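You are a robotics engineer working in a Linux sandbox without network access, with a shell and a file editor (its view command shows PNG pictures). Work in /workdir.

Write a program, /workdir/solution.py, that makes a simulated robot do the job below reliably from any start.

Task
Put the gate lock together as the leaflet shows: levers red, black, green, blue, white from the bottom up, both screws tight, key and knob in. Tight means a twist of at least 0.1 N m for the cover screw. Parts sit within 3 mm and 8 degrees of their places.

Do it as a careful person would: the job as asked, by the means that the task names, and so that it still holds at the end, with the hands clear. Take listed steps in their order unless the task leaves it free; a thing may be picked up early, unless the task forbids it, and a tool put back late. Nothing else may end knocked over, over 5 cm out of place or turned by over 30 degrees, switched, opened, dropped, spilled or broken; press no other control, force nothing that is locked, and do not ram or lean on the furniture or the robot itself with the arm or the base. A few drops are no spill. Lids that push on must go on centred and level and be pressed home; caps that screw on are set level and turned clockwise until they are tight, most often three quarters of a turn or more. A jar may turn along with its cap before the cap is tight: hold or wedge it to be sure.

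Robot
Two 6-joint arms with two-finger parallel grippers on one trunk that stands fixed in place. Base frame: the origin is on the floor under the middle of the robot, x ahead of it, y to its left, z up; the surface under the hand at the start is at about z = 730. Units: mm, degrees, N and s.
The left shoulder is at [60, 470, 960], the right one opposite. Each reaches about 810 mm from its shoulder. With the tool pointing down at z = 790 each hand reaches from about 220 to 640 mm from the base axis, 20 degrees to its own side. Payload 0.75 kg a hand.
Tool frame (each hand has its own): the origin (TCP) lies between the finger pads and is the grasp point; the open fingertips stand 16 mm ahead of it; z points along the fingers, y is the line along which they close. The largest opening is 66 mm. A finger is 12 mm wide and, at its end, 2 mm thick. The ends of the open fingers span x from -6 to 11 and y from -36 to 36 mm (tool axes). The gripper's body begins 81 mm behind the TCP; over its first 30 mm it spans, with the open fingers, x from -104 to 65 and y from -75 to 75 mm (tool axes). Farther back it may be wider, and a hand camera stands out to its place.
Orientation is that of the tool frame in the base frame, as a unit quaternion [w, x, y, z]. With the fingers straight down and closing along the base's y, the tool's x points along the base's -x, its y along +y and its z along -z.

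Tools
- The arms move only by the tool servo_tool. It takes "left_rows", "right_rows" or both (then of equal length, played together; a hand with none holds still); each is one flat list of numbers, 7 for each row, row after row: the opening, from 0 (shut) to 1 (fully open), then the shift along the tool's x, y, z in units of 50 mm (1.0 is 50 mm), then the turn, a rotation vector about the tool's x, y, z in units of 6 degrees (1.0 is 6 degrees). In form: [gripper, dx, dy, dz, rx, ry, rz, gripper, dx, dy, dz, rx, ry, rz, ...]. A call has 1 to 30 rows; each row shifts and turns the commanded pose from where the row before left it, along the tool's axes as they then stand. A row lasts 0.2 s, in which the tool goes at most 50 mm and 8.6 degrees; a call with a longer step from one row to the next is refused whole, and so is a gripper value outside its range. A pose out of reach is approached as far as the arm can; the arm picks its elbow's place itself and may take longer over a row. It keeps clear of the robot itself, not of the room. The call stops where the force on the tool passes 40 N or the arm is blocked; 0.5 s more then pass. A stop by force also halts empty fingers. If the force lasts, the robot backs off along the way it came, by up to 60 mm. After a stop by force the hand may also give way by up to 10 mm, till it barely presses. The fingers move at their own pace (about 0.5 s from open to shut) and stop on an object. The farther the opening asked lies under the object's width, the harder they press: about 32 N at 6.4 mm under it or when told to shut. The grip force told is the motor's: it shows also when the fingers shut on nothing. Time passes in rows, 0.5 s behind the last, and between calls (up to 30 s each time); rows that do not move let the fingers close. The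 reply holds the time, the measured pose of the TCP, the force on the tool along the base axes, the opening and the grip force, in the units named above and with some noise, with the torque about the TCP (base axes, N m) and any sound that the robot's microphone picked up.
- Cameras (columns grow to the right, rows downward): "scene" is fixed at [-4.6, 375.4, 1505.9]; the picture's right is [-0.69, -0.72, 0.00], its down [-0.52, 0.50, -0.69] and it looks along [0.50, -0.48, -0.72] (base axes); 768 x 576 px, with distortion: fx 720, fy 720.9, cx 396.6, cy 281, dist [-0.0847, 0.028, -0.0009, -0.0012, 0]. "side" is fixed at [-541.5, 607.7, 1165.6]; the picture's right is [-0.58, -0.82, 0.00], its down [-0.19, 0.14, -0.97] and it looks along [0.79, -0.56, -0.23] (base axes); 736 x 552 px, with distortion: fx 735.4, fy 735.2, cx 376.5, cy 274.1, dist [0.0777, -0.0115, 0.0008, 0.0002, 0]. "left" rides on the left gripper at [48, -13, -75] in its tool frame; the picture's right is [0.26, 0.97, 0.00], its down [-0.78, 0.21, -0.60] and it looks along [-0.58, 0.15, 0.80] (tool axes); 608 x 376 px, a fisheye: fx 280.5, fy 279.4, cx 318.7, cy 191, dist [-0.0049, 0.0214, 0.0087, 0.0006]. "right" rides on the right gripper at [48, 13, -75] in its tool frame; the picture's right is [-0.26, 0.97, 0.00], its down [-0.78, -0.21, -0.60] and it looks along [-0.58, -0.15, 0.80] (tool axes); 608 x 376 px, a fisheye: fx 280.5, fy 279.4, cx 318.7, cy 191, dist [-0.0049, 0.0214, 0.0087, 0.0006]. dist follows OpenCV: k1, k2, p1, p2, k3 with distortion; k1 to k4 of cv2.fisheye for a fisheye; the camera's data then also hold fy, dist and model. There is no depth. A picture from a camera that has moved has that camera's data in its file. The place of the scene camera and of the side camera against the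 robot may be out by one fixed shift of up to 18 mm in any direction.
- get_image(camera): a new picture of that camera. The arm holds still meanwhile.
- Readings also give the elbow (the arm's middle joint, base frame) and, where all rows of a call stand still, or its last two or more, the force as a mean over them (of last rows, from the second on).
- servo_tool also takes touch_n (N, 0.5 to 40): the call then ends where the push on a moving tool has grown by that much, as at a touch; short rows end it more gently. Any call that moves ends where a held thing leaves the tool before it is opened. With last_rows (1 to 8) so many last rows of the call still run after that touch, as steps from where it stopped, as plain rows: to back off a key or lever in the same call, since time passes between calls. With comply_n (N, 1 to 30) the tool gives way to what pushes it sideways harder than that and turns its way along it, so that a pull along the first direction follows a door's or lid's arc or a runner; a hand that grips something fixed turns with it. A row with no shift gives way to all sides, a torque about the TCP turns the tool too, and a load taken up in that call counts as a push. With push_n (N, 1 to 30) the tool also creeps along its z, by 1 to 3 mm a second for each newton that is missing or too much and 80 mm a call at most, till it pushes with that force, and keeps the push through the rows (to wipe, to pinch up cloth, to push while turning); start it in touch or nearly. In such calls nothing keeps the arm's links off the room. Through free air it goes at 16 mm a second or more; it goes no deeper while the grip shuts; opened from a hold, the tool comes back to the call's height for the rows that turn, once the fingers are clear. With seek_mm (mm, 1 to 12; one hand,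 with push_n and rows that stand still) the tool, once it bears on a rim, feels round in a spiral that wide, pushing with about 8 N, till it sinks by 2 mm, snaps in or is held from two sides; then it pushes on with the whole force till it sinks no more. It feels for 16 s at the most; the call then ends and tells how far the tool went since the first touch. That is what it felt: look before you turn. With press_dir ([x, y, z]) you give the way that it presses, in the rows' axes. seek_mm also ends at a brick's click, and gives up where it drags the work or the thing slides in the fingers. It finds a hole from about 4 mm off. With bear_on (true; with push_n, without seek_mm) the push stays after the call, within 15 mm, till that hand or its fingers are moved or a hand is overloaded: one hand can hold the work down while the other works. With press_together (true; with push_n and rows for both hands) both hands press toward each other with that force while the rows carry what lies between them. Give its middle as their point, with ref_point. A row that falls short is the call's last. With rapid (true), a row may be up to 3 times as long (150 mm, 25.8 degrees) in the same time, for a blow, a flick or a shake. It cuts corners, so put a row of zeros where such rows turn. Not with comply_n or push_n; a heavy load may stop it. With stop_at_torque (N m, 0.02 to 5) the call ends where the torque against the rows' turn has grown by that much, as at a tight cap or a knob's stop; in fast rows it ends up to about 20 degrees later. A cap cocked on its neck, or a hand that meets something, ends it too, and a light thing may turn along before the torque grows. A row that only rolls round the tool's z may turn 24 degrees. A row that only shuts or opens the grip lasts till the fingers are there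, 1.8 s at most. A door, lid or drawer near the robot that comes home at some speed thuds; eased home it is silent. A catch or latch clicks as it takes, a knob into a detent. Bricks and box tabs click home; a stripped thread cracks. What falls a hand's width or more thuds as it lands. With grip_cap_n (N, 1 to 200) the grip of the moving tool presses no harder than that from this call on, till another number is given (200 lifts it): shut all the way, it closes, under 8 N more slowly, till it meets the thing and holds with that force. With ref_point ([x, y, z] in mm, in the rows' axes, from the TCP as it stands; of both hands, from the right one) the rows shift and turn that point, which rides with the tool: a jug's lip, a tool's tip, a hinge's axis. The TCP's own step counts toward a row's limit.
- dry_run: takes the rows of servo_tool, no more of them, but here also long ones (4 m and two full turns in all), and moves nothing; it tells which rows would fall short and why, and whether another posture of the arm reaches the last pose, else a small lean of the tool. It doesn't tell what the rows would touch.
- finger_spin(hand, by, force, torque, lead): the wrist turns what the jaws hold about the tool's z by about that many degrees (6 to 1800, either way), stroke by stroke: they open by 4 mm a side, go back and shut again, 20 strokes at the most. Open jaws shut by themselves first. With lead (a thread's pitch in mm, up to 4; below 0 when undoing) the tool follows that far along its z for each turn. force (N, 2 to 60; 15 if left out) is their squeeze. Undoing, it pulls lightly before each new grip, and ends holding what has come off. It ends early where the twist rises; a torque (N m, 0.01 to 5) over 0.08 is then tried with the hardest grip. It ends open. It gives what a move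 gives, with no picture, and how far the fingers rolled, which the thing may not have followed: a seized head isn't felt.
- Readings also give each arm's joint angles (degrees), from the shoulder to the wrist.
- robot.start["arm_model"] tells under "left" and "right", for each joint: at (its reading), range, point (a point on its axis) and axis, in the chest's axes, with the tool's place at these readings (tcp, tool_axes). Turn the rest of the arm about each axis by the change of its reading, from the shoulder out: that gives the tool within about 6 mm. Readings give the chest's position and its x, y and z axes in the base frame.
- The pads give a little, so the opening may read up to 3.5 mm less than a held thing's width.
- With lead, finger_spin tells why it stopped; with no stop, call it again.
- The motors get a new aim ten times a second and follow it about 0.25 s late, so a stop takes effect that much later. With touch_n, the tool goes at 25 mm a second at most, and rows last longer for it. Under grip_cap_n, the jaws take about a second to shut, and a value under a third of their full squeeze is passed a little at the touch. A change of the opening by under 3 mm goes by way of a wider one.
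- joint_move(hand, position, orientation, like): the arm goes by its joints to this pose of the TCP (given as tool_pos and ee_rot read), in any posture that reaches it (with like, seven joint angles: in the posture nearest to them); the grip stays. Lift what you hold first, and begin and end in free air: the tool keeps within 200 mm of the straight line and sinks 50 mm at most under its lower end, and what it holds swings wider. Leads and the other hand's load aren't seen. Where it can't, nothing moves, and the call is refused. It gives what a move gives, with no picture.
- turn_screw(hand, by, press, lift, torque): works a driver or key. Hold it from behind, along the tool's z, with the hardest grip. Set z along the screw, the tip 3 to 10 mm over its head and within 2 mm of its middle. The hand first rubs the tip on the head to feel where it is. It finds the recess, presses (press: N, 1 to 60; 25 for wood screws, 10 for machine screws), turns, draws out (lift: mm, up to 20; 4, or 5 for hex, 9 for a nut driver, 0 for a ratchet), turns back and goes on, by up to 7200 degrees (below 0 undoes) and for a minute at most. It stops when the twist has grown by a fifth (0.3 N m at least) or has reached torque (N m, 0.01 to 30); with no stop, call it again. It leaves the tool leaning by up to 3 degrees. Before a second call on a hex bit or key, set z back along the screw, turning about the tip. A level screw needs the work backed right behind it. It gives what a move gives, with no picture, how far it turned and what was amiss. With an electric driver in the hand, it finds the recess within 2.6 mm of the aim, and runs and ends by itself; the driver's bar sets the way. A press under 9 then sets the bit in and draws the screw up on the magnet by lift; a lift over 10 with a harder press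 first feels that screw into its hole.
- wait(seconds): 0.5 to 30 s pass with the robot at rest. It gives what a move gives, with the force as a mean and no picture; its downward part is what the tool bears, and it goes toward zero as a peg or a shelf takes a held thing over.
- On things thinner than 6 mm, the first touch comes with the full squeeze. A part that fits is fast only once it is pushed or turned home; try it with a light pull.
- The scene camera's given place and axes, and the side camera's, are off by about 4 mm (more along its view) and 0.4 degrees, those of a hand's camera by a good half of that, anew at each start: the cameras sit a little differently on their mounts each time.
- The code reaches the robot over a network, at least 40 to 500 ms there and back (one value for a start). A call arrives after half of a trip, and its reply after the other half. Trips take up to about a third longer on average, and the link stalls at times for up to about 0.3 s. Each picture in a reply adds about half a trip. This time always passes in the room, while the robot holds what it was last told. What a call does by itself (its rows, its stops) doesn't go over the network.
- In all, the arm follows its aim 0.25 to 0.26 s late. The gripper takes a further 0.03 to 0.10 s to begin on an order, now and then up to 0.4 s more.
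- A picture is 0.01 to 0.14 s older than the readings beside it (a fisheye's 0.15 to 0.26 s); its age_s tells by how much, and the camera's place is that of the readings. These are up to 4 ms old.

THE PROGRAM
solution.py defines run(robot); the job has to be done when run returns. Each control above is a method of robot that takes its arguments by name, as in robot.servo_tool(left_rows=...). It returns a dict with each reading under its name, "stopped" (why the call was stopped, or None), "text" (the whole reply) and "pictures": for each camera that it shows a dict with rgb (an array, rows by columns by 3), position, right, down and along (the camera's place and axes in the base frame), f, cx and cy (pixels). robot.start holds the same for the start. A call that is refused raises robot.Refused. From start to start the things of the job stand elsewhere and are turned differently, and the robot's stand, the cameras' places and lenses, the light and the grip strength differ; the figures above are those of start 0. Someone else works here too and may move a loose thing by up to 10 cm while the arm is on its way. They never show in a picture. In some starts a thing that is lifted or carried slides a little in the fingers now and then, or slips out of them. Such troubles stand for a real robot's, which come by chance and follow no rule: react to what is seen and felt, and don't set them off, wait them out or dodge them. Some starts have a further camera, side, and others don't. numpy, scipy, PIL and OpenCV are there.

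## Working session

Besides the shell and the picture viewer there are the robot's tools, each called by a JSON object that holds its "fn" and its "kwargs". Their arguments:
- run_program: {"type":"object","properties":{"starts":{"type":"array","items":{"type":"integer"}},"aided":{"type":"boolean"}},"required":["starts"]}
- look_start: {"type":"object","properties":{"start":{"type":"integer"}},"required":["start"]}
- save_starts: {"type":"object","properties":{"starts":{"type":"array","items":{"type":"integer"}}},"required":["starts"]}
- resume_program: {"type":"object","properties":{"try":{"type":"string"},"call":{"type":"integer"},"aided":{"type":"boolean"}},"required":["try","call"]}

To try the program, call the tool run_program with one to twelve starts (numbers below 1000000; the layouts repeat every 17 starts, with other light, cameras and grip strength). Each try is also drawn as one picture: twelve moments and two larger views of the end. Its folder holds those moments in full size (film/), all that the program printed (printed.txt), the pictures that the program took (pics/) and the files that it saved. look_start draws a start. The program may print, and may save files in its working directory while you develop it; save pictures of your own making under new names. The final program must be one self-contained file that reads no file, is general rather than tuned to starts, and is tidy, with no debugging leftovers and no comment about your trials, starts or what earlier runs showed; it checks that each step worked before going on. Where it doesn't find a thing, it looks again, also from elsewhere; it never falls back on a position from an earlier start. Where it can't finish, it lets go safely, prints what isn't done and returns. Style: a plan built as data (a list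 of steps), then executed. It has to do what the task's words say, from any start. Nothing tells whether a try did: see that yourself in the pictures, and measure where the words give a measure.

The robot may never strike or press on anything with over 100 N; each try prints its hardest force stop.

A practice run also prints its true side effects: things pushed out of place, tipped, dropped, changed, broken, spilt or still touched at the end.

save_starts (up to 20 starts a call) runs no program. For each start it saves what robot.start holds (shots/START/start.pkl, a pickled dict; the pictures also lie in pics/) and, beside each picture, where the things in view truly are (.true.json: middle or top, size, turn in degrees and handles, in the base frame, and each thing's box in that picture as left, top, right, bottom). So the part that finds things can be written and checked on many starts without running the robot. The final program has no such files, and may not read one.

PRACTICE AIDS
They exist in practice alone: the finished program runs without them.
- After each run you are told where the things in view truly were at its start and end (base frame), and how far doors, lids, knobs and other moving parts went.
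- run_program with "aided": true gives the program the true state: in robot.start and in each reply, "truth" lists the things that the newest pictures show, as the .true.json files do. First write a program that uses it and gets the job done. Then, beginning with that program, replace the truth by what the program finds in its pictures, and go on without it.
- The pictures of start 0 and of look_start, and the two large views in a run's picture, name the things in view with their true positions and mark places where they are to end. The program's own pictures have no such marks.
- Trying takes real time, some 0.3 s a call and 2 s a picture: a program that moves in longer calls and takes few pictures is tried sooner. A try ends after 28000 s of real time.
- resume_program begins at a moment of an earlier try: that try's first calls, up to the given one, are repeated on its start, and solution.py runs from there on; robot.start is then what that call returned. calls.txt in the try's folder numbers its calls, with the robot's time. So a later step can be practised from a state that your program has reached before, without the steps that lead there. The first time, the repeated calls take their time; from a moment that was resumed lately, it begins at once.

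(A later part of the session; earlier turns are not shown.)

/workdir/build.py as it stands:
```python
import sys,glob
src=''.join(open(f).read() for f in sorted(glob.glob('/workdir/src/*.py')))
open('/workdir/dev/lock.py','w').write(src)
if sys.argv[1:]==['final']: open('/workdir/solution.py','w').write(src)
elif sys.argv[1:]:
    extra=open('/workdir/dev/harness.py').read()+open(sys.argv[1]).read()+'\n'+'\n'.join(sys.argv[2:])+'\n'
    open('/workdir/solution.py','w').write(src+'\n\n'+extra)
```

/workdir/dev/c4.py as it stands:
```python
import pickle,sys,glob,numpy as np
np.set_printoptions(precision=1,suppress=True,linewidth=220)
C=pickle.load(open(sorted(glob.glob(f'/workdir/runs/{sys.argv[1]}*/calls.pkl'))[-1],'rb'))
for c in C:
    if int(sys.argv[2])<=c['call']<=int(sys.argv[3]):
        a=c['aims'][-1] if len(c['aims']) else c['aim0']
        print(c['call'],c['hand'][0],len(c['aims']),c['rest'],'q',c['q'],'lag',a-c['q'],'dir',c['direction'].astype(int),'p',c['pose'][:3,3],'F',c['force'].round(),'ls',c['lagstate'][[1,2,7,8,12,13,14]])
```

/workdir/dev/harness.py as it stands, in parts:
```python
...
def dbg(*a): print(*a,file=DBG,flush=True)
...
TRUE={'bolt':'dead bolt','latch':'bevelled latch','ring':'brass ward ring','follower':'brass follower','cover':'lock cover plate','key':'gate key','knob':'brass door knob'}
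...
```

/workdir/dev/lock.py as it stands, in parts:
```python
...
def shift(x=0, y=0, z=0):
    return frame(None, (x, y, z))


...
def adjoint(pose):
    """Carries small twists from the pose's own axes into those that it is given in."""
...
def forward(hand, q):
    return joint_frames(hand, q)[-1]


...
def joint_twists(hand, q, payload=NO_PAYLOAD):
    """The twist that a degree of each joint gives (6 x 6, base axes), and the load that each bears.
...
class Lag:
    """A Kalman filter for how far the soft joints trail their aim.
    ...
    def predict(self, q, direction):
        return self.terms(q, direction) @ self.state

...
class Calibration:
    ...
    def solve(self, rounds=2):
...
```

{"fn": "run_program", "kwargs": {"starts": [1,2,3,5], "aided": true}}

```text
start 1: the program ran to its end; ended at 726 s after 542 calls; force stops 0; side effects: none; picture: runs/037_start1/film.png
truly, at the start (base frame, mm): lock case middle [408.0, -64.0, 748.0], turned -86.0 degrees; dead bolt middle [362.0, -250.0, 742.0], turned 89.0 degrees; brass ward ring middle [570.0, 152.0, 734.0], turned 164.0 degrees; red-marked lock lever middle [447.0, 190.0, 746.0], turned -90.0 degrees; black-marked lock lever middle [293.0, 190.0, 746.0], turned -90.0 degrees; green-marked lock lever middle [500.0, 190.0, 746.0], turned -90.0 degrees; blue-marked lock lever middle [345.0, 190.0, 746.0], turned -90.0 degrees; white-marked lock lever middle [394.0, 190.0, 746.0], turned -90.0 degrees; bevelled latch middle [275.0, -320.0, 742.0], turned 64.0 degrees; brass follower middle [427.0, 281.0, 743.0], turned 91.0 degrees; lock cover plate middle [516.0, -306.0, 751.0], turned -88.0 degrees; gate key middle [527.0, -33.0, 779.0], turned -92.0 degrees; brass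 door knob middle [556.0, -80.0, 767.0], turned 178.0 degrees; cover screw middle [269.0, 35.0, 742.0], turned -116.0 degrees; cover screw middle [254.0, 125.0, 742.0], turned -74.0 degrees; cross screwdriver middle [250.0, -108.0, 745.0], turned -95.0 degrees
truly, at the end (base frame, mm): lock case middle [409.0, -77.0, 748.0], turned -85.0 degrees; dead bolt middle [409.0, -106.0, 746.0], turned -85.0 degrees; brass ward ring middle [373.0, -82.0, 738.0], turned 91.0 degrees; red-marked lock lever middle [404.0, -65.0, 740.0], turned -84.0 degrees; black-marked lock lever middle [406.0, -65.0, 744.0], turned -84.0 degrees; green-marked lock lever middle [404.0, -65.0, 748.0], turned -84.0 degrees; blue-marked lock lever middle [405.0, -65.0, 752.0], turned -84.0 degrees; white-marked lock lever middle [401.0, -65.0, 756.0], turned -87.0 degrees; bevelled latch middle [451.0, -101.0, 746.0], turned -86.0 degrees; brass follower middle [439.0, -53.0, 747.0], turned -85.0 degrees; lock cover plate middle [409.0, -76.0, 767.0], turned -85.0 degrees; gate key middle [527.0, -33.0, 779.0], turned -92.0 degrees; brass door knob middle [556.0, -80.0, 767.0], turned 178.0 degrees; cover screw middle [269.0, 35.0, 742.0], turned -116.0 degrees; cover screw middle [446.0, -5.0, 760.0], turned -157.0 degrees; lever rest middle [402.0, 189.0, 737.0], turned -90.0 degrees
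put the green lever in: the green lever won't go in
put the blue lever in: the blue lever isn't where it was
put the follower in: something holds the fingers off the follower
tighten the first screw: the arm didn't follow
tighten the first screw: the arm didn't follow
tighten the first screw: the arm didn't follow
tighten the first screw: the arm didn't follow
tighten the first screw: the arm didn't follow
FAILED 13 from call 444
end 539 717.8
setback the arm didn't follow
cpu 82

start 2: the program ran to its end; ended at 587 s after 374 calls; force stops 0; side effects: none; picture: runs/037_start2/film.png
truly, at the start (base frame, mm): lock case middle [452.0, -247.0, 748.0], turned -85.0 degrees; dead bolt middle [414.0, -476.0, 742.0], turned -87.0 degrees; brass ward ring middle [482.0, -25.0, 734.0], turned 95.0 degrees; red-marked lock lever middle [499.0, 45.0, 746.0], turned -92.0 degrees; black-marked lock lever middle [345.0, 51.0, 746.0], turned -92.0 degrees; green-marked lock lever middle [552.0, 43.0, 746.0], turned -92.0 degrees; blue-marked lock lever middle [396.0, 49.0, 746.0], turned -92.0 degrees; white-marked lock lever middle [446.0, 47.0, 746.0], turned -92.0 degrees; bevelled latch middle [331.0, -428.0, 742.0], turned -70.0 degrees; brass follower middle [580.0, 161.0, 743.0], turned 154.0 degrees; lock cover plate middle [541.0, -464.0, 751.0], turned 89.0 degrees; gate key middle [575.0, -180.0, 779.0], turned -90.0 degrees; brass door knob middle [469.0, -94.0, 767.0], turned 91.0 degrees; cover screw middle [300.0, 173.0, 742.0], turned -153.0 degrees; cover screw middle [652.0, -315.0, 742.0], turned -19.0 degrees; cross screwdriver middle [319.0, -235.0, 745.0], turned -99.0 degrees
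truly, at the end (base frame, mm): lock case middle [453.0, -247.0, 748.0], turned -84.0 degrees; dead bolt middle [454.0, -277.0, 746.0], turned -84.0 degrees; brass ward ring middle [429.0, -252.0, 738.0], turned 40.0 degrees; red-marked lock lever middle [447.0, -235.0, 743.0], turned -82.0 degrees; black-marked lock lever middle [345.0, 51.0, 746.0], turned -92.0 degrees; green-marked lock lever middle [551.0, 42.0, 746.0], turned -92.0 degrees; blue-marked lock lever middle [505.0, 167.0, 732.0], turned 21.0 degrees; white-marked lock lever middle [369.0, 228.0, 732.0], turned 90.0 degrees; bevelled latch middle [331.0, -428.0, 742.0], turned -70.0 degrees; brass follower middle [580.0, 161.0, 743.0], turned 154.0 degrees; lock cover plate middle [541.0, -464.0, 751.0], turned 89.0 degrees; gate key middle [575.0, -180.0, 779.0], turned -90.0 degrees; brass door knob middle [469.0, -94.0, 767.0], turned 91.0 degrees; cover screw middle [300.0, 173.0, 742.0], turned -153.0 degrees; cover screw middle [652.0, -315.0, 742.0], turned -19.0 degrees; cover rest middle [563.0, -483.0, 737.0], turned -90.0 degrees
put the black lever in: no grasp brings the black lever to its place
put the black lever in: no grasp brings the black lever to its place
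put the black lever in: something lies where the blue lever was to be set down
put the black lever in: the arm didn't follow
put the black lever in: the arm didn't follow
FAILED 4 from call 112
end 373 582.8
setback the arm didn't follow
cpu 72

start 3: the program ran to its end; ended at 610 s after 358 calls; force stops 0; side effects: lk follower is still touched; picture: runs/037_start3/film.png
truly, at the start (base frame, mm): lock case middle [397.0, -217.0, 748.0], turned -100.0 degrees; dead bolt middle [296.0, -389.0, 742.0], turned 11.0 degrees; brass ward ring middle [238.0, -42.0, 734.0], turned 29.0 degrees; red-marked lock lever middle [445.0, 51.0, 746.0], turned -90.0 degrees; black-marked lock lever middle [291.0, 53.0, 746.0], turned -90.0 degrees; green-marked lock lever middle [497.0, 51.0, 746.0], turned -90.0 degrees; blue-marked lock lever middle [342.0, 52.0, 746.0], turned -90.0 degrees; white-marked lock lever middle [392.0, 52.0, 746.0], turned -90.0 degrees; bevelled latch middle [354.0, -597.0, 742.0], turned -59.0 degrees; brass follower middle [332.0, -46.0, 743.0], turned -52.0 degrees; lock cover plate middle [496.0, -501.0, 750.0], turned 85.0 degrees; gate key middle [532.0, -175.0, 779.0], turned -79.0 degrees; brass door knob middle [407.0, -40.0, 767.0], turned -120.0 degrees; cover screw middle [413.0, 160.0, 742.0], turned 104.0 degrees; cover screw middle [573.0, -349.0, 742.0], turned 10.0 degrees; lever rest middle [393.0, 52.0, 737.0], turned -90.0 degrees
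truly, at the end (base frame, mm): lock case middle [405.0, -219.0, 748.0], turned -97.0 degrees; dead bolt middle [399.0, -249.0, 746.0], turned -97.0 degrees; brass ward ring middle [369.0, -217.0, 738.0], turned -36.0 degrees; red-marked lock lever middle [402.0, -207.0, 740.0], turned -97.0 degrees; black-marked lock lever middle [403.0, -207.0, 744.0], turned -98.0 degrees; green-marked lock lever middle [403.0, -207.0, 748.0], turned -97.0 degrees; blue-marked lock lever middle [404.0, -206.0, 752.0], turned -96.0 degrees; white-marked lock lever middle [402.0, -206.0, 756.0], turned -96.0 degrees; bevelled latch middle [439.0, -254.0, 746.0], turned -97.0 degrees; brass follower middle [320.0, -499.0, 910.0], turned -104.0 degrees; lock cover plate middle [496.0, -501.0, 750.0], turned 85.0 degrees; gate key middle [532.0, -175.0, 779.0], turned -79.0 degrees; brass door knob middle [407.0, -40.0, 767.0], turned -120.0 degrees; cover screw middle [413.0, 160.0, 742.0], turned 104.0 degrees; cover screw middle [573.0, -349.0, 742.0], turned 10.0 degrees; cover rest middle [515.0, -442.0, 737.0], turned -110.0 degrees
put the ring in: something holds the fingers off the ring
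put the ring in: the ring isn't where it was
put the follower in: the case isn't where it was
put the follower in: the case isn't where it was
put the follower in: the case isn't where it was
put the follower in: the case is nowhere to be seen
put the follower in: the case is nowhere to be seen
FAILED 9 from call 247
end 357 597.7
cpu 160

start 5: the program ran to its end; ended at 332 s after 273 calls; force stops 0; side effects: lk blue is still touched; picture: runs/037_start5/film.png
truly, at the start (base frame, mm): lock case middle [397.0, -132.0, 748.0], turned -86.0 degrees; dead bolt middle [377.0, -349.0, 742.0], turned -81.0 degrees; brass ward ring middle [330.0, 95.0, 734.0], turned -159.0 degrees; red-marked lock lever middle [453.0, 220.0, 746.0], turned -94.0 degrees; black-marked lock lever middle [300.0, 231.0, 746.0], turned -94.0 degrees; green-marked lock lever middle [506.0, 216.0, 746.0], turned -94.0 degrees; blue-marked lock lever middle [351.0, 227.0, 746.0], turned -94.0 degrees; white-marked lock lever middle [401.0, 224.0, 746.0], turned -94.0 degrees; bevelled latch middle [290.0, -295.0, 742.0], turned 93.0 degrees; brass follower middle [306.0, 52.0, 743.0], turned 164.0 degrees; lock cover plate middle [499.0, -398.0, 751.0], turned 77.0 degrees; gate key middle [526.0, -65.0, 779.0], turned -93.0 degrees; brass door knob middle [563.0, -194.0, 767.0], turned 98.0 degrees; cover screw middle [343.0, 15.0, 742.0], turned -11.0 degrees; cover screw middle [475.0, 150.0, 742.0], turned -96.0 degrees; lever rest middle [402.0, 224.0, 737.0], turned -94.0 degrees
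truly, at the end (base frame, mm): lock case middle [409.0, -139.0, 748.0], turned -83.0 degrees; dead bolt middle [410.0, -168.0, 746.0], turned -83.0 degrees; brass ward ring middle [374.0, -144.0, 738.0], turned 148.0 degrees; red-marked lock lever middle [403.0, -126.0, 740.0], turned -82.0 degrees; black-marked lock lever middle [406.0, -126.0, 744.0], turned -82.0 degrees; green-marked lock lever middle [405.0, -127.0, 748.0], turned -82.0 degrees; blue-marked lock lever middle [326.0, 438.0, 898.0], turned 0.0 degrees; white-marked lock lever middle [401.0, 224.0, 746.0], turned -94.0 degrees; bevelled latch middle [290.0, -295.0, 742.0], turned 93.0 degrees; brass follower middle [306.0, 52.0, 743.0], turned 164.0 degrees; lock cover plate middle [499.0, -398.0, 751.0], turned 77.0 degrees; gate key middle [526.0, -65.0, 779.0], turned -93.0 degrees; brass door knob middle [563.0, -194.0, 767.0], turned 98.0 degrees; cover screw middle [343.0, 15.0, 742.0], turned -11.0 degrees; cover screw middle [475.0, 150.0, 742.0], turned -96.0 degrees; cover rest middle [484.0, -369.0, 737.0], turned -79.0 degrees
put the blue lever in: the blue lever won't go in
put the blue lever in: the case isn't where it was
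put the blue lever in: the hands can't get at the blue lever or its place
put the blue lever in: the hands can't get at the blue lever or its place
put the blue lever in: the hands can't get at the blue lever or its place
FAILED 6 from call 194
end 272 320.8
cpu 71
```

```bash
cd /workdir; for s in 1; do grep -E "STEP|TRUE|SETBACK|MOVED|!!|move|find|drag|stance|twists|turn|lower|seek|seated" runs/037_start$s/dbg.txt | sed -e 's/  */ /g' | cut -c1-200; done
```

```text
STEP 0 find the parts call 0 t 0.0
 TRUE 0 
STEP 1 put the bolt in call 20 t 29.3
 move right lean 10 w 25 cost 2.3 True [ 361.78 -249.12 730. ] [406.72 -93.73 734. ]
 move right lean 11 w 25 cost 1.2 True [ 360.77 -247.34 769.98] [406.72 -93.73 734. ]
 lower [-0.22 -1. 0.19] [-1. -0.7 -2.1]
 lower [0.49 3.99 0.65] [-9.1 -5.3 12.9]
 lower [0.2 1.37 1.02] [-9.3 -8.4 18.9]
 lower [1. 3.07 2.06] [-9.6 -7.8 14.2]
 lower [2. 2.34 0.94] [-7.7 -5.4 14.4]
 lower [1.49 1.26 2.27] [-7.3 -6.5 16. ]
 seated bolt True [30. -2.81 -0.03 0.5 -0.99 0.11]
 TRUE 1 bolt [-1.3 -0. 0. 0. ]
STEP 2 put the ring in call 75 t 118.7
 move left lean 21 w 18 cost 3.3 True [567.14 154.18 729.68] [375.05 -68.03 739.34]
 move left lean 23 w 18 cost 1.3 True [570.04 155.78 774.7 ] [375.05 -68.03 739.34]
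 lower [-1.11 -0.79 -0.32] [-0.6 -0.1 1.7]
 seated ring True [ 1.74 -35.68 4.64 -0.76 -5.06 -14.45]
 TRUE 2 ring [ 0.3 0.6 0. 176. ]
STEP 3 put the red lever in call 98 t 147.3
 move left lean 21 w 30 cost 2.1 True [446.88 218.54 744. ] [405.71 -20.04 738.92]
 move left lean 21 w 30 cost 0.7 True [445.9 218.97 789.39] [405.71 -20.04 738.92]
 lower [ 7.11 -6.68 25.7 ] [-1.1 0.3 10.4]
 lower [ 0.54 -0.44 0.48] [ 1.1 -2.3 0.8]
 seated red lever True [-40.98 -1.91 8.32 0.57 0.1 1.25]
 TRUE 3 red lever [-1.1 -0.1 0.5 0. ]
STEP 4 put the black lever in call 131 t 182.6
 move left lean 14 w 30 cost 4.3 True [290.22 217.53 744. ] [405.73 -20.99 742.39]
 move left lean 15 w 30 cost 1.0 True [293.88 216.96 786.94] [405.73 -20.99 742.39]
 lower [-0.2 -0.02 -0.42] [-4.6 5.7 3.9]
 seated black lever True [-39.85 -1.66 11.85 0.37 0.14 1.32]
 TRUE 4 black lever [0.3 0.5 0.9 0. ]
STEP 5 put the green lever in call 154 t 207.4
 move left lean 14 w 30 cost 2.7 True [498.95 218.89 744. ] [404.82 -21.28 746.14]
 move left lean 14 w 30 cost 1.0 True [502.84 217.48 786.74] [404.82 -21.28 746.14]
 lower [ 0.92 -5.66 12.32] [-3.6 3.8 11.8]
 lower [ 1.96 -3.76 2.54] [-6.1 9.3 12.6]
 lower [ 1.65 -2.32 3.08] [-8.5 9.3 12.8]
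 lower [ 2.47 -3.45 2.53] [-7.7 11.4 14.1]
 SETBACK 209 the green lever won't go in
 move left lean 32 w 30 cost 1.0 True [411.12 -26.11 819.82] [407.53 -24.31 745.41]
 lower [ 2.55 -3.7 2.58] [-3.8 4.8 7.3]
 MOVED dead bolt [417.0, -97.0, 746.0] [419.0, -101.0, 746.0] -85.0 -85.0
 MOVED brass ward ring [381.0, -73.0, 738.0] [384.0, -76.0, 738.0] 91.0 90.0
 MOVED red-marked lock lever [411.0, -56.0, 740.0] [414.0, -60.0, 740.0] -84.0 -84.0
 lower [ 1.55 -2.42 1.68] [-7. 11.4 14.1]
 seated green lever True [-40.64 -1.88 16.66 0.17 -0.24 0.93]
 TRUE 5 green lever [ 1.1 0.2 1.3 -1. ]
STEP 6 put the blue lever in call 235 t 291.0
 move left lean 0 w 30 cost 1.7 False [342.35 217.8 744. ] [299.56 6.54 730. ]
 move left lean 0 w 30 cost 1.1 False [344.16 218. 790.9 ] [321.4 -22.5 730. ]
 lower [ 1.46 -1.24 -0.42] [-2.5 6.2 7.6]
 move right lean 0 w 41 cost 9.1 True [322.9 -23.79 730. ] [413.25 -31.08 749.88]
 SETBACK 255 the blue lever isn't where it was
 find blue lever True [315.2 69.86 730. 0. 0. -82.01]
 move right lean 0 w 41 cost 8.3 True [315.2 69.86 730. ] [413.25 -31.08 749.88]
 move right lean 1 w 41 cost 1.7 True [314.39 74.01 780. ] [413.25 -31.08 749.88]
 lower [ 1.32 0.16 -0.77] [-7. -9. 9.1]
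 seated blue lever True [-39.6 -1.79 20.39 -0.61 0.37 1.79]
 TRUE 6 blue lever [0.3 0.3 1.7 1. ]
STEP 7 put the white lever in call 284 t 358.8
 move left lean 0 w 30 cost 2.3 False [395.8 217.42 744. ] [323.65 -22.5 730. ]
 MOVED lever rest [397.0, 189.0, 737.0] [402.0, 189.0, 737.0] -90.0 -90.0
 move left lean 2 w 30 cost 1.0 False [397.27 218.62 787.07] [323.65 -22.5 730. ]
 lower [ 1.31 -1.89 -0.62] [-1.1 2.3 2.8]
 move right lean 0 w 41 cost 7.2 True [325.01 -24.45 730. ] [415.07 -31.29 753.25]
 move right lean 1 w 41 cost 1.1 True [326.19 -21.67 772.67] [415.07 -31.29 753.25]
 lower [1.14 0.48 1.11] [ -8.2 -10.5 11.5]
 seated white lever True [-39.43 -1.41 23.44 0.66 0.25 0.97]
 TRUE 7 white lever [0.1 0. 2.1 0. ]
STEP 8 put the latch in call 324 t 419.8
 move right lean 10 w 18 cost 3.1 True [ 270.41 -316.76 730. ] [467.3 -97.05 743.7 ]
 move right lean 12 w 18 cost 1.2 True [ 271.63 -314.2 769.94] [467.3 -97.05 743.7 ]
 lower [ 0.3 -1.36 -0.15] [ 0.7 0. -0.9]
 seated latch True [30.74 44.89 3.89 -0.01 -0.15 0.36]
 TRUE 8 latch [ 1.9 -0.9 0. 0. ]
STEP 9 put the follower in call 343 t 443.6
 move left lean 20 w 20 cost 4.6 True [423.6 285.81 730. ] [451.46 -51.51 732.95]
 turn 92
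 SETBACK 351 something holds the fingers off the follower
 move left lean 20 w 20 cost 4.6 True [423.95 285.91 729.8 ] [451.46 -51.51 732.95]
 turn 91
 turn 92
 move left lean 19 w 20 cost 2.5 True [424.83 285.61 776.77] [451.46 -51.51 732.95]
 lower [ 2.77 -2.83 3.23] [-4.7 7.2 9.5]
 seek (4, 3) [-1.17 -2.35 0.15] [ 3.9 -5.2 4.9] ['time: 502.8', 'the left tool went since the first touch: [-1.2, -2.0, 0.1]']
 lower [ 0.77 -0.57 2.94] [-5.2 5.9 12.4]
 lower [-1.16 0.21 -0.45] [-2.3 4.2 1. ]
 seated follower True [-17.59 31.71 4.01 0.15 0.03 0.47]
 TRUE 9 follower [-1.1 -0.4 0. 1. ]
STEP 10 draw the case nearer call 389 t 516.1
 drag [-17.07 -17.07 0. ] [ 351.08 -130.91 764.73] [ 6.6 7.1 -4. ]
 MOVED lock case [424.0, -74.0, 748.0] [408.0, -89.0, 748.0] -86.0 -85.0
 MOVED dead bolt [424.0, -103.0, 746.0] [408.0, -119.0, 746.0] -86.0 -86.0
 MOVED brass ward ring [388.0, -78.0, 738.0] [372.0, -93.0, 738.0] 90.0 91.0
 MOVED red-marked lock lever [419.0, -62.0, 740.0] [403.0, -77.0, 740.0] -84.0 -84.0
 MOVED black-marked lock lever [421.0, -62.0, 744.0] [405.0, -77.0, 744.0] -84.0 -84.0
 MOVED green-marked lock lever [419.0, -62.0, 748.0] [403.0, -77.0, 748.0] -84.0 -84.0
 MOVED blue-marked lock lever [420.0, -62.0, 752.0] [404.0, -77.0, 752.0] -84.0 -84.0
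 MOVED white-marked lock lever [416.0, -62.0, 756.0] [400.0, -77.0, 756.0] -87.0 -87.0
 MOVED bevelled latch [465.0, -99.0, 746.0] [449.0, -113.0, 746.0] -86.0 -86.0
 MOVED brass follower [454.0, -50.0, 747.0] [438.0, -65.0, 747.0] -85.0 -85.0
 TRUE 10 
STEP 11 put the cover in call 402 t 539.9
 move right lean 10 w 32 cost 3.6 True [ 516.28 -303.74 744.7 ] [406.03 -87.72 760.08]
 move right lean 10 w 32 cost 2.5 True [ 515.83 -306.82 786.38] [406.03 -87.72 760.08]
 lower [ 0.12 -0.24 -0.12] [-0.5 -1.1 -3.1]
 TRUE 11 cover [-1.1 -0.9 0.6 -1. ]
STEP 12 put the first screw in call 423 t 567.2
 move right lean 21 w 11 cost 1.6 True [251.02 124.21 730. ] [443.02 -16.07 749.52]
 move right lean 19 w 11 cost 0.5 True [252.06 125.98 773.4 ] [443.02 -16.07 749.52]
 lower [ 1.17 0.29 -1.11] [1.3 1.2 0.5]
 seated first screw True [-68.15 43.61 -16.33 -11.52 9.29 134.49]
 TRUE 12 first screw [array([ -68.4, 44.1, 31. , -103. ])]
STEP 13 tighten the first screw call 444 t 591.4
 stance right 2 595
 stance right 2 595
 twists [ 1. 2. 1. 1. -2. -0.]
 twists [-1. -1. 2. -0. 5. 1.]
 SETBACK 490 the arm didn't follow
 stance right 2 596
 MOVED lock case [407.0, -89.0, 748.0] [412.0, -79.0, 748.0] -85.0 -87.0
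 MOVED dead bolt [408.0, -119.0, 746.0] [412.0, -109.0, 746.0] -85.0 -87.0
 MOVED brass ward ring [372.0, -93.0, 738.0] [376.0, -83.0, 738.0] 91.0 89.0
 MOVED red-marked lock lever [402.0, -77.0, 740.0] [407.0, -67.0, 740.0] -84.0 -86.0
 MOVED black-marked lock lever [405.0, -77.0, 744.0] [410.0, -67.0, 744.0] -84.0 -86.0
 MOVED green-marked lock lever [403.0, -77.0, 748.0] [408.0, -67.0, 748.0] -84.0 -86.0
 MOVED blue-marked lock lever [404.0, -77.0, 752.0] [409.0, -67.0, 752.0] -84.0 -86.0
 MOVED white-marked lock lever [400.0, -77.0, 756.0] [405.0, -67.0, 756.0] -87.0 -89.0
 MOVED bevelled latch [449.0, -113.0, 746.0] [453.0, -105.0, 746.0] -86.0 -87.0
 MOVED brass follower [438.0, -65.0, 747.0] [443.0, -56.0, 747.0] -85.0 -87.0
 MOVED lock cover plate [407.0, -88.0, 767.0] [412.0, -79.0, 767.0] -85.0 -87.0
 stance right 4 605
 twists [ 5. -2. 5. -2. 0. -1.]
 twists [-4. 3. 3. 4. -3. 2.]
 SETBACK 529 the arm didn't follow
 stance right 4 606
 SETBACK 533 the arm didn't follow
 stance right 4 606
 SETBACK 537 the arm didn't follow
 stance right 4 606
 SETBACK 539 the arm didn't follow
 TRUE 13 first screw [array([-67.9, 42.6, 30. , 21. ])]
```

```bash
cd /workdir; cat > dev/w3.py <<'E'
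import pickle,sys,glob,numpy as np
sys.path.insert(0,'/workdir/dev')
from lock import *
np.set_printoptions(precision=2,suppress=True,linewidth=220)
rows=[]
for f in sorted(glob.glob('/workdir/runs/037*/calls.pkl')):
  C=pickle.load(open(f,'rb'))
  for c in C:
    if not len(c['aims']) or c['held'] in('bolt','cover','latch') or c['call']<30 or c['stopped']: continue
    q=c['q'];h=c['hand']; tw,load=joint_twists(h,q); lag=c['aims'][-1]-q
    if np.abs(lag).max()>5: continue
    p=forward(h,q)[:3,3]; J=(adjoint(shift(*-p))@tw); J=np.r_[J[:3]*180/np.pi/1000,J[3:]]
    rows.append((J,lag,load,np.array(c['force']),np.array(c['torque']),c['direction']))
print(len(rows))
for name,lam in [('pos',None)]+[('full',l) for l in (1e-9,1e-3,1e-2,.1)]+[('w',w) for w in (.1,.2,.4)]:
    A=[];Y=[]
    for J,lag,load,F,T,d in rows:
        if name=='pos': M=np.linalg.pinv(J[:3].T)
        elif name=='full': M=np.linalg.solve(J@J.T+lam*np.eye(6),J)[:3]
        else: M=np.linalg.solve(J@J.T+np.diag([0,0,0,1,1,1])*lam*10,J)[:3]
        A.append(-np.c_[M*lag,(M*load)[:,1:5]]);Y.append(F)
    A=np.concatenate(A);Y=np.concatenate(Y); k=np.linalg.lstsq(A,Y,rcond=None)[0]; print(name,lam,k,(Y-A@k).std().round(2),Y.std().round(2))
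for j in range(6):
    A=np.array([[lag[j],load[j],d[j],1] for J,lag,load,F,T,d in rows]);Y=np.array([-(J.T@np.r_[F,T])[j] for J,lag,load,F,T,d in rows])
    k=np.linalg.lstsq(A,Y,rcond=None)[0]; print(j,k,(Y-A@k).std().round(3),Y.std().round(3))
E
python3 build.py; OMP_NUM_THREADS=1 python3 dev/w3.py
```

```text
837
pos None [0.27 1.09 0.78 0.47 1.23 0.   1.08 0.25 3.56 2.7 ] 2.09 2.87
full 1e-09 [ 0.16  0.62  0.06 -0.08 -0.59  0.01  0.82  0.08  1.21 -6.15] 2.21 2.87
full 0.001 [ 0.15  0.76  0.05 -0.13 -0.59  0.03  0.93  0.04  1.09 -6.08] 2.19 2.87
full 0.01 [ 0.15  1.2   0.14 -0.41 -0.32  0.1   1.3  -0.08  0.01 -4.01] 2.21 2.87
full 0.1 [ 0.27  2.39  1.39 -1.67  0.52  0.21  2.38 -0.56 -8.54 -4.1 ] 2.33 2.87
w 0.1 [ 0.2   1.08  0.51 -0.02  1.33  0.03  1.06  0.13  0.08  2.45] 2.09 2.87
w 0.2 [0.23 1.08 0.64 0.26 1.31 0.19 1.07 0.2  1.72 2.69] 2.09 2.87
w 0.4 [0.24 1.09 0.71 0.4  1.28 0.42 1.08 0.23 2.7  2.72] 2.09 2.87
0 [ 0.17 -0.    0.02  0.03] 0.33 0.333
1 [ 1.57  1.67 -0.78  0.12] 1.244 1.521
2 [-0.03 -0.44  0.53  0.14] 0.801 0.944
3 [ 0.07 -0.27 -0.01  0.01] 0.112 0.114
4 [ 0.43  0.65 -0.03 -0.13] 0.594 0.624
5 [ 0.01 -0.   -0.01  0.  ] 0.027 0.027
```

```bash
cd /workdir; cat > dev/w3.py <<'E'
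import pickle,sys,glob,numpy as np
sys.path.insert(0,'/workdir/dev')
from lock import *
np.set_printoptions(precision=2,suppress=True,linewidth=220)
free=[];blk=[]
for f in sorted(glob.glob('/workdir/runs/037*/calls.pkl')):
  C=pickle.load(open(f,'rb'))
  for c in C:
    if not len(c['aims']) or c['held'] in('cover','latch') or c['call']<30 or c['stopped']: continue
    q=c['q'];h=c['hand']; L=Lag(h); L.state=c['lagstate']
    if c['held']=='bolt': L.payload=(0.33,(0,0,5))
    tw,load=joint_twists(h,q,L.payload); lag=c['aims'][-1]-q; e=lag-L.predict(q,c['direction'])
    if np.abs(lag).max()>5: continue
    p=forward(h,q)[:3,3]; J=(adjoint(shift(*-p))@tw); m=J[:3]@e; J=np.r_[J[:3]*180/np.pi/1000,J[3:]]
    fr=c['direction']*(Lag.FRICTION+Lag.LOADED_FRICTION*np.abs(load))
    r=(J,fr,e,np.array(c['force']),np.array(c['torque']),m,load,c['call'],h,f[14:24])
    if np.linalg.norm(m)<1.5 and (c['direction']!=0).all() and c['held']!='bolt': free.append(r)
    elif m[2]<-5 and p[2]<800 and len(c['aims'])<4: blk.append(r)
print(len(free),len(blk))
for lam in (1e-9,1e-3,3e-3,1e-2,3e-2):
    Ms=[np.linalg.solve(r[0]@r[0].T+lam*np.eye(6),r[0]) for r in free]
    A=np.concatenate([-M[:3]*r[1] for M,r in zip(Ms,free)]);Y=np.concatenate([r[3] for r in free])
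    k=np.linalg.lstsq(A,Y,rcond=None)[0]; print(lam,k,(Y-A@k).std().round(2),Y.std().round(2))
    if lam==1e-3: K=k
A=[];Y=[]
for J,fr,e,F,T,m,load,c,h,f in blk:
    M=np.linalg.solve(J@J.T+1e-3*np.eye(6),J); Fe=F+M[:3]@(fr*K); tau=-J[:3].T@Fe
    A.append(e);Y.append(tau)
    if len(A)%4==0: print(f,c,h[0],'miss',m.round(1),'F',F,'Fe',Fe.round(1),'T',T,'e',e)
A,Y=np.array(A),np.array(Y)
for j in range(5): k=A[:,j]@Y[:,j]/(A[:,j]@A[:,j]); print(j,round(k,2),np.corrcoef(A[:,j],Y[:,j])[0,1].round(2),A[:,j].mean().round(2),Y[:,j].mean().round(2))
E
OMP_NUM_THREADS=1 python3 dev/w3.py
```

```text
118 64
1e-09 [ 0.25  0.54  0.48  1.24 -0.73 -0.16] 1.28 2.29
0.001 [ 0.24  0.64  0.62  0.85 -0.43 -0.07] 1.22 2.29
0.003 [ 0.24  0.76  0.83  0.47 -0.17  0.01] 1.21 2.29
0.01 [ 0.27  0.93  1.36  0.25 -0.13 -0.02] 1.33 2.29
0.03 [ 0.38  1.18  2.44  0.46 -0.56 -0.21] 1.49 2.29
037_start1 60 r miss [ -1.   -3.  -10.1] F [-9.6 -7.8 14.2] Fe [-8.2 -6.8 13. ] T [-0.07 -0.27 -0.01] e [-0.19  1.17  0.07  0.07 -0.47  0.17]
037_start1 116 l miss [ -6.1   5.2 -11.9] F [ 0.5 -0.4  9. ] Fe [ 0.8 -0.8  8.1] T [0.14 0.1  0.03] e [-0.18  0.32  1.47  0.02 -0.34  0.3 ]
037_start1 175 l miss [ -0.6   5.4 -13.4] F [-3.6  3.8 11.8] Fe [-2.2  2.  10.6] T [0.09 0.06 0.02] e [ 0.16  1.04  0.36  0.31 -0.1   0.56]
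037_start1 199 l miss [-1.6  1.6 -6.1] F [ 0.8 -1.1  0.9] Fe [ 3.1 -4.   0.1] T [ 0.04  0.04 -0.02] e [-0.01  0.61 -0.22  0.36  0.53 -0.41]
037_start1 279 r miss [ -1.1  -0.3 -11.1] F [-6.6 -9.6 15.4] Fe [-5.  -7.8 14.6] T [-0.09  0.07  0.02] e [-0.02  1.05  0.22  0.29 -1.02 -0.11]
037_start1 377 l miss [ -0.5   0.2 -10.2] F [-5.2  5.9 12.4] Fe [-2.2  0.8 11.4] T [0.07 0.17 0.01] e [-0.    1.15 -0.39 -0.02 -0.46 -0.73]
037_start2 41 r miss [-1.5 -0.4 -8.1] F [-9.6 -5.3 20.3] Fe [-9.4 -5.2 19.1] T [ 0.15 -0.4   0.07] e [ 0.08  1.06  0.07 -0.01 -0.77  0.43]
037_start2 65 r miss [ -7.6  -4.  -11.3] F [5.9 2.2 9.9] Fe [6.  2.1 8.7] T [-0.08 -0.01  0.01] e [ 0.22  1.26  0.38 -0.04  0.47  0.51]
037_start3 74 r miss [ -1.4   0.2 -11.1] F [-0.6  0.6  1.6] Fe [0.3 3.  0.7] T [-0.02  0.05  0.02] e [ 0.18  1.46 -0.2  -0.03 -0.98 -0.44]
037_start3 164 l miss [-0.3  0.4 -6.8] F [-1.2  0.9  0.1] Fe [-0.8 -0.8 -0.9] T [0.05 0.04 0.01] e [-0.06  0.76  0.03  0.37 -0.7  -0.43]
037_start5 52 r miss [ -1.4  -3.5 -10.3] F [-11.4  -9.4  23.2] Fe [-9.4 -8.3 21.9] T [-0.35 -0.09  0.01] e [-0.12  1.33  0.01 -0.34 -0.52  0.46]
037_start5 124 l miss [ -2.3   4.2 -12. ] F [-3.1  4.1  7.1] Fe [ 0.3 -0.7  6.1] T [ 0.18  0.08 -0.04] e [-0.02  0.76  0.41  0.31  0.15  0.49]
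037_start5 157 l miss [ -2.9   5.2 -13.5] F [-1.   1.5 10.9] Fe [-1.1  1.4  9.7] T [0.04 0.05 0.05] e [0.03 0.94 0.2  0.26 0.69 0.38]
037_start5 191 l miss [-0.4  1.8 -9. ] F [-5.3 11.1  9. ] Fe [-2.4  6.7  7.7] T [0.02 0.02 0.06] e [ 0.03  0.86 -0.1   0.08 -0.23  0.06]
037_start5 232 l miss [ -2.1   5.  -12.9] F [-1.5  2.7 10.6] Fe [-1.3  2.9  9.4] T [ 0.06  0.13 -0.08] e [ 0.02  0.81  0.25  1.62  0.24 -1.14]
037_start5 260 l miss [ -1.7   4.5 -12.8] F [-2.7  3.   7.8] Fe [-1.3  0.8  5.9] T [0.07 0.06 0.02] e [ 0.09  0.75  0.35  0.74 -0.36  0.2 ]
0 0.74 0.31 -0.03 0.01
1 4.41 0.38 0.91 4.3
2 0.67 0.03 0.15 1.39
3 0.33 0.43 0.16 0.09
4 1.08 0.61 -0.19 -0.38
```

```bash
cd /workdir; cat > dev/lg.sh <<'E'
#!/bin/bash
# lg.sh RUN from_step to_step [pattern]
awk -v a=$2 -v b=$3 '/^STEP/{s=$2} s>=a&&s<=b' runs/$1*/dbg.txt | grep -E "${4:-STEP|TRUE|SETBACK|MOVED lock case|!!|move|find|drag|stance|twists|turn|lower|seek|seated}" | sed -e 's/  */ /g; s/\[ /[/g; s/ \]/]/g' | cut -c1-170
E
chmod +x dev/lg.sh; dev/lg.sh 037_start2 1 4 | head -40; echo; dev/lg.sh 037_start2 2 2 . ; python3 dev/c4.py 037_start1 484 490 | cut -c1-150
```

```text
STEP 1 put the bolt in call 20 t 32.6
 move right lean 10 w 25 cost 2.3 True [412.85 -478.36 730.] [452.4 -279.42 734.]
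 move right lean 11 w 25 cost 0.9 True [411.66 -480.85 772.37] [452.4 -279.42 734.]
 lower [1.55 0.41 0.09] [-9.6 -5.3 20.3]
 seated bolt True [31.19 -2.91 -0.13 0.67 -1.4 0.05]
 TRUE 1 bolt [-0.3 -0.1 0. 0.]
STEP 2 put the ring in call 45 t 99.0
 move right lean 14 w 18 cost 2.2 True [483.61 -27.46 729.37] [419.45 -254.89 739.21]
 move right lean 14 w 18 cost 0.9 True [486.2 -27.86 771.92] [419.45 -254.89 739.21]
 lower [7.79 3.93 9.03] [5.9 2.2 9.9]
 seek (4, 3) [1.49 -3.1 -2.69] [2.2 0.2 4.] ['time: 147.2', 'the right tool went since the first touch: [1.5, -2.9, -2.8]']
 lower [1.28 -0.02 0.61] [5.1 1.2 1.6]
 seated ring True [1.69 -24.4 3.65 -1.67 -1.4 92.49]
 TRUE 2 ring [0.5 11.6 0. 124.]
STEP 3 put the red lever in call 71 t 152.7
 move left lean 21 w 30 cost 2.0 False [505.53 69.98 744.] [297.95 -22.5 730.]
 move left lean 21 w 30 cost 0.5 False [507.87 67.97 790.41] [297.95 -22.5 730.]
 lower [0.07 -0.29 0.12] [-1.1 0.4 0.2]
 move right lean 10 w 30 cost 1.9 True [297.97 -22.81 730.] [447.1 -210.58 738.58]
 move right lean 10 w 30 cost 0.6 True [297.83 -20.38 771.98] [447.1 -210.58 738.58]
 lower [1.66 0.38 -0.04] [-3. -2.6 18.8]
 seated red lever True [-40.65 -2.22 9.77 -11.69 0.53 1.15]
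 TRUE 3 red lever [-0.2 -0.7 -0.5 1.]
STEP 4 put the black lever in call 112 t 218.9
 move None
 lower [-1. 0.46 0.67] [-2.5 1.7 0.6]
 move None
 lower [0.38 1.23 0.35] [-1.6 1.9 1.1]
 move None
 lower [2.14 -2.09 0.74] [-2.1 1.4 10.6]
 move None
 lower [0.33 0.96 0.83] [-0.7 0.2 0.8]
 move None
 lower [1.91 -1.36 0.69] [-2.1 0.8 7.8]
 move None
 lower [0.46 -0.82 0.46] [0. 0.3 3.3]
 SETBACK 200 no grasp brings the black lever to its place
 move None
 lower [0.29 -0.56 0.61] [-3.9 2.5 5.7]
 move None

STEP 2 put the ring in call 45 t 99.0
 move right lean 14 w 18 cost 2.2 True [483.61 -27.46 729.37] [419.45 -254.89 739.21]
 #15 c47 RING 0.84/194 [-0.13 -0.13 -0.53 -0.01 -0.01 0.45]
 approach 8 [0.63 -1.07 -0.48] [0.08 0.21 0.16]
 reach [-0.32 -1.76 -1.5]
 grip right 0 -> 17.6 33.2
 #16 c53 RING 0.80/176 [-0.61 -0.22 0.36 0.23 0.39 -0.1]
 #17 c53 RING 0.80/176 [-0.7 -0.27 0.56 0.35 0.37 -0.17]
 move right lean 14 w 18 cost 0.9 True [486.2 -27.86 771.92] [419.45 -254.89 739.21]
 #18 c55 RING 0.87/195 [-0.59 -0.16 0.37 0.06 0.3 -0.11]
 #19 c55 RING 0.87/191 [-0.73 -0.24 0.62 0.2 0.15 -0.41]
 #20 c55 CASE 0.72/1427 [0.18 -0.28 -0.54 0.12 0.31 0.08]
 approach 35 [1.04 -1.46 1.] [-0.02 0.1 0.09]
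 #21 c57 RING 0.86/190 [-0.58 -0.17 0.41 -0.05 0.37 -0.05]
 #22 c57 RING 0.87/192 [-0.67 -0.2 0.58 -0.1 0.3 -0.24]
 #23 c57 CASE 0.72/1423 [0.11 -0.13 0.1 0.04 0.1 0.06]
 approach 30 [-0.04 -0.95 0.07] [0.01 0.23 0.29]
 approach 27.5 [-0.91 -1. -1.73] [0.23 0.45 -0.14]
 approach 26 [0.04 0.26 0.16] [-0.08 0.14 0.05]
 lower [7.79 3.93 9.03] [5.9 2.2 9.9]
 seek (4, 3) [1.49 -3.1 -2.69] [2.2 0.2 4.] ['time: 147.2', 'the right tool went since the first touch: [1.5, -2.9, -2.8]']
 lower [1.28 -0.02 0.61] [5.1 1.2 1.6]
 grip right 23.4 -> 23.6 0.1
 #24 c71 CASE 0.64/1228 [0.51 -1.88 0.19 0.08 -0.18 0.32]
 #25 c71 RING 0.14/30 [2.21 -0.71 0.26 0.04 0.07 -0.02]
 #26 c71 RING 0.75/152 [11.61 0.46 -0.35 -1.94 0.17 2.5]
 seated ring True [1.69 -24.4 3.65 -1.67 -1.4 92.49]
 TRUE 2 ring [0.5 11.6 0. 124.]
484 r 0 1 q [ 49.1  66.1  33.2   2.4  79.8 -46.3] lag [-0.2 -1.3  0.1  0.  -0.5 -0.1] dir [-1  1 -1  1  1 -1] p [442.9 -11.1 779.1] F [1. 1. 9.] ls [ 
485 r 2 2 q [ 49.1  65.2  34.9   2.1  78.3 -31.5] lag [ 0.  -2.1 -1.1 -0.1  0.7  0.4] dir [ 0 -1  1 -1 -1  1] p [444.  -11.3 779.2] F [ 8.  7. -2.] ls
486 r 2 2 q [ 49.2  65.6  34.2   1.7  79.  -16.2] lag [ 0.1 -0.8 -0.7 -0.2 -0.1  0.2] dir [ 1  1 -1 -1  1  1] p [444.  -11.8 779.2] F [-5. -6. -0.] ls
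487 r 2 2 q [49.3 65.5 34.3  1.  78.8 -0.8] lag [ 0.1 -2.8  0.4  0.1 -0.6 -0.1] dir [ 1 -1  1 -1 -1  1] p [445.2 -12.2 779.2] F [ 3.  2. -4.] ls [ 0.9
488 r 2 2 q [49.3 65.3 34.8  0.7 78.4 14. ] lag [ 0.  -2.6  0.1 -0.1 -0.3  0.3] dir [ 0 -1  1 -1 -1  1] p [446.  -13.  779.1] F [ 1.  0. -5.] ls [ 0.9
489 r 2 2 q [49.3 65.3 34.8  0.2 78.6 29.4] lag [ 0.2 -1.7 -0.3 -0.   0.1  0. ] dir [ 1  0  0 -1  1  1] p [446.7 -14.2 779. ] F [3. 2. 4.] ls [ 0.9  1
490 r 2 2 q [49.2 68.5 28.4  0.1 80.2 32.4] lag [ 0.3 -4.   5.6 -0.3 -1.2 12.2] dir [ 1  1 -1 -1  1  1] p [455.   -6.1 779.1] F [-12. -16.  22.] ls [ 
```

```bash
cd /workdir; dev/lg.sh 037_start3 1 8 "STEP|TRUE|SETBACK|lower|seated"; dev/lg.sh 037_start3 9 9 "SETBACK|#|move|find" | head -30;  dev/lg.sh 037_start5 1 6 "STEP|TRUE|SETBACK|lower|seated"
```

```text
STEP 1 put the bolt in call 20 t 28.5
 lower [-0.45 0.19 0.48] [-8.1 -3.9 7.1]
 lower [-0.38 -0.25 0.38] [-5.3 -0.1 3.]
 lower [-0.55 -0.36 0.38] [-4.1 -1.6 1.9]
 lower [0.3 -0.28 0.26] [-2.3 -0.2 -0.1]
 lower [-0.33 -0.42 0.2] [-1.8 -0.1 -0.1]
 lower [-0.79 1.76 0.99] [-4.7 1.1 2.6]
 seated bolt True [30.38 -2.53 2.66 0.5 1.04 -0.22]
 TRUE 1 bolt [0.5 -0.8 0. 0.]
STEP 2 put the ring in call 68 t 107.4
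 SETBACK 75 something holds the fingers off the ring
 SETBACK 79 the ring isn't where it was
 lower [-0.37 -0.02 0.17] [-1.4 -1.1 1.8]
 seated ring True [1.64 -36.49 4.13 0.26 -0.12 89.93]
 TRUE 2 ring [0. -0.1 0. 62.]
STEP 3 put the red lever in call 106 t 159.2
 lower [0.84 0.35 0.79] [0.4 -0.3 0.4]
 seated red lever True [-40.03 -2.02 7.45 -0.07 0.33 0.02]
 TRUE 3 red lever [0.2 -0.8 0.5 -1.]
STEP 4 put the black lever in call 128 t 185.9
 lower [0.46 0.75 0.75] [0.8 1.9 0.6]
 seated black lever True [-40.05 -2.15 11.21 -0.16 0.48 -0.25]
 TRUE 4 black lever [0.9 -1. 0.9 -1.]
STEP 5 put the green lever in call 149 t 209.7
 lower [0.29 -0.63 3.03] [-1.2 0.9 0.1]
 lower [0.37 0.63 0.98] [0.5 0.7 4.1]
 seated green lever True [-39.87 -2.04 15.44 -0.03 0.03 0.51]
 TRUE 5 green lever [1. -0.9 1.3 0.]
STEP 6 put the blue lever in call 187 t 262.6
 lower [1.07 -0.12 0.81] [-0.2 -1.2 2.8]
 seated blue lever True [-40.53 -1.16 19.56 0.11 0.56 1.31]
 TRUE 6 blue lever [-0.3 0.1 1.7 0.]
STEP 7 put the white lever in call 207 t 284.9
 lower [0.96 0.68 0.71] [0.6 -0.9 3.4]
 seated white lever True [-40.28 -1.78 23.75 -0.2 1.46 1.08]
 TRUE 7 white lever [0.1 -0.6 2.1 0.]
STEP 8 put the latch in call 227 t 308.3
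 lower [-0.75 0.26 -0.45] [-1.9 -0.5 0.]
 seated latch True [33.5 43.88 0.81 -8.26 -6.37 3.11]
 TRUE 8 latch [1.8 -0.8 0. 0.]
 move right lean 7 w 20 cost 1.0 True [331.68 -46.49 730.15] [438.07 -206.65 732.02]
 #118 c249 FOLLOWER 0.76/311 [-0.93 0.12 -1.12 0.28 -0.11 0.16]
 #119 c255 FOLLOWER 0.76/304 [-2.74 -0.22 1.14 0.61 0.16 -1.45]
 #120 c255 FOLLOWER 0.76/304 [-2.87 -0.27 1.41 0.63 0.23 -1.42]
 move right lean 8 w 20 cost 0.5 True [333.44 -44. 772.44] [438.07 -206.65 732.02]
 #121 c257 FOLLOWER 0.69/277 [0.21 0.1 -0.28 -0.26 0.55 0.37]
 #122 c257 FOLLOWER 0.69/280 [0.39 0.18 -0.62 -0.67 0.77 0.52]
 #123 c257 CASE 0.28/409 [2.2 -2.06 -0.55 -1.38 -0.45 -0.6]
 SETBACK 257 the case isn't where it was
 #124 c265 CASE 0.26/513 [-4.29 7. -0.19 -1.47 0.14 -1.52]
 #125 c265 CASE 0.34/634 [0.28 8.57 0.68 0.35 0.26 -2.15]
 #126 c265 CASE 0.35/633 [-3.79 8.26 -0.78 -0.29 0.57 -2.53]
 find case True [398. -180. 730. 0. 0. 176.01]
 move right lean 8 w 20 cost 1.1 True [325.25 -501.09 894.32] [413.73 -213.17 734.]
 #127 c268 FOLLOWER 0.71/290 [0.36 0.05 -0.95 0.27 0.35 -0.55]
 #128 c268 FOLLOWER 0.72/293 [0.43 0.06 -1.09 0.26 0.31 -0.68]
 #129 c268 CASE 0.16/261 [4.45 0.69 0.64 1.19 0.1 -3.91]
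 SETBACK 268 the case isn't where it was
 #130 c276 CASE 0.29/557 [-9.3 5.71 -1.67 -0.46 -0.8 -3.2]
 #131 c276 CASE 0.31/605 [-3.47 4.31 0.31 0.07 0.88 -2.17]
 #132 c276 CASE 0.42/706 [16.96 3.84 0.21 0.4 -0.34 -2.79]
 find case True [398. -184. 730. 0. 0. 176.01]
 move right lean 8 w 20 cost 1.1 True [323.95 -500.54 894.2] [413.73 -217.17 734.]
 #133 c279 FOLLOWER 0.73/295 [0.18 0.04 -0.92 -0.12 0.38 -0.6]
 #134 c279 FOLLOWER 0.73/302 [0.2 0.05 -0.96 -0.09 0.37 -0.57]
 #135 c279 CASE 0.17/303 [-0.87 1.95 0.2 -0.22 0.18 -2.81]
 SETBACK 279 the case isn't where it was
 find case False False
 find case False False
 find case False False
STEP 1 put the bolt in call 20 t 26.9
 lower [1.26 7.39 18.52] [-9.1 -5.2 23.9]
 lower [1.41 3.52 2.23] [-11.4 -9.4 23.2]
 lower [1.22 3.25 1.04] [-8.6 -6.9 18.7]
 lower [-1.56 1.12 0.89] [-5.1 -0.7 0.9]
 lower [2.61 1.72 -0.19] [-7.5 -4.5 17.8]
 lower [0.9 1.24 0.81] [-11. -5.3 18.6]
 seated bolt True [29.47 -2.54 2.6 -1.2 0.17 -0.05]
 TRUE 1 bolt [0.7 -0.8 0. 0.]
STEP 2 put the ring in call 84 t 117.5
 lower [0.57 0.73 0.47] [-0.2 0.5 1.3]
 seated ring True [1.62 -36.37 3.9 -0.1 -0.07 89.95]
 TRUE 2 ring [0.7 0.4 0. -128.]
STEP 3 put the red lever in call 105 t 140.0
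 lower [3.21 -5.56 25.68] [-0.3 0.5 9.8]
 lower [1.65 -2.87 0.75] [-7.1 9.8 10.1]
 seated red lever True [-39.9 -2.19 7.73 -0.04 0. 1.26]
 TRUE 3 red lever [-0.2 -0. 0.5 0.]
STEP 4 put the black lever in call 138 t 178.2
 lower [3.15 -5.5 22.46] [-1. 1.5 10.9]
 lower [1.36 -1.99 1.17] [-7.3 10.5 12.]
 seated black lever True [-39.61 -2.24 11.46 0.04 -0.07 1.35]
 TRUE 4 black lever [0.1 -0.8 0.9 1.]
STEP 5 put the green lever in call 171 t 212.6
 lower [0.61 -2.11 1.64] [-5.3 11.1 9.]
 seated green lever True [-39.76 -1.84 15.92 0.15 0.22 1.25]
 TRUE 5 green lever [0.9 0.1 1.3 0.]
STEP 6 put the blue lever in call 194 t 236.8
 lower [1.82 -2.15 12.66] [-7.1 11. 10.1]
 lower [2.12 -4.65 16.18] [0.1 0.9 8.2]
 lower [2.33 -5.25 16.29] [-1.5 2.7 10.6]
 lower [3.82 -4.71 13.26] [-5.9 10.4 13.5]
 SETBACK 242 the blue lever won't go in
 lower [3.18 -5.91 15.8] [-0.2 0.5 8.1]
 lower [1.96 -4.83 19.39] [-2.7 3. 7.8]
 SETBACK 263 the case isn't where it was
 SETBACK 272 the hands can't get at the blue lever or its place
 SETBACK 272 the hands can't get at the blue lever or its place
 SETBACK 272 the hands can't get at the blue lever or its place
 TRUE 6 blue lever [-547.5 -26.7 111.7 81.]
```

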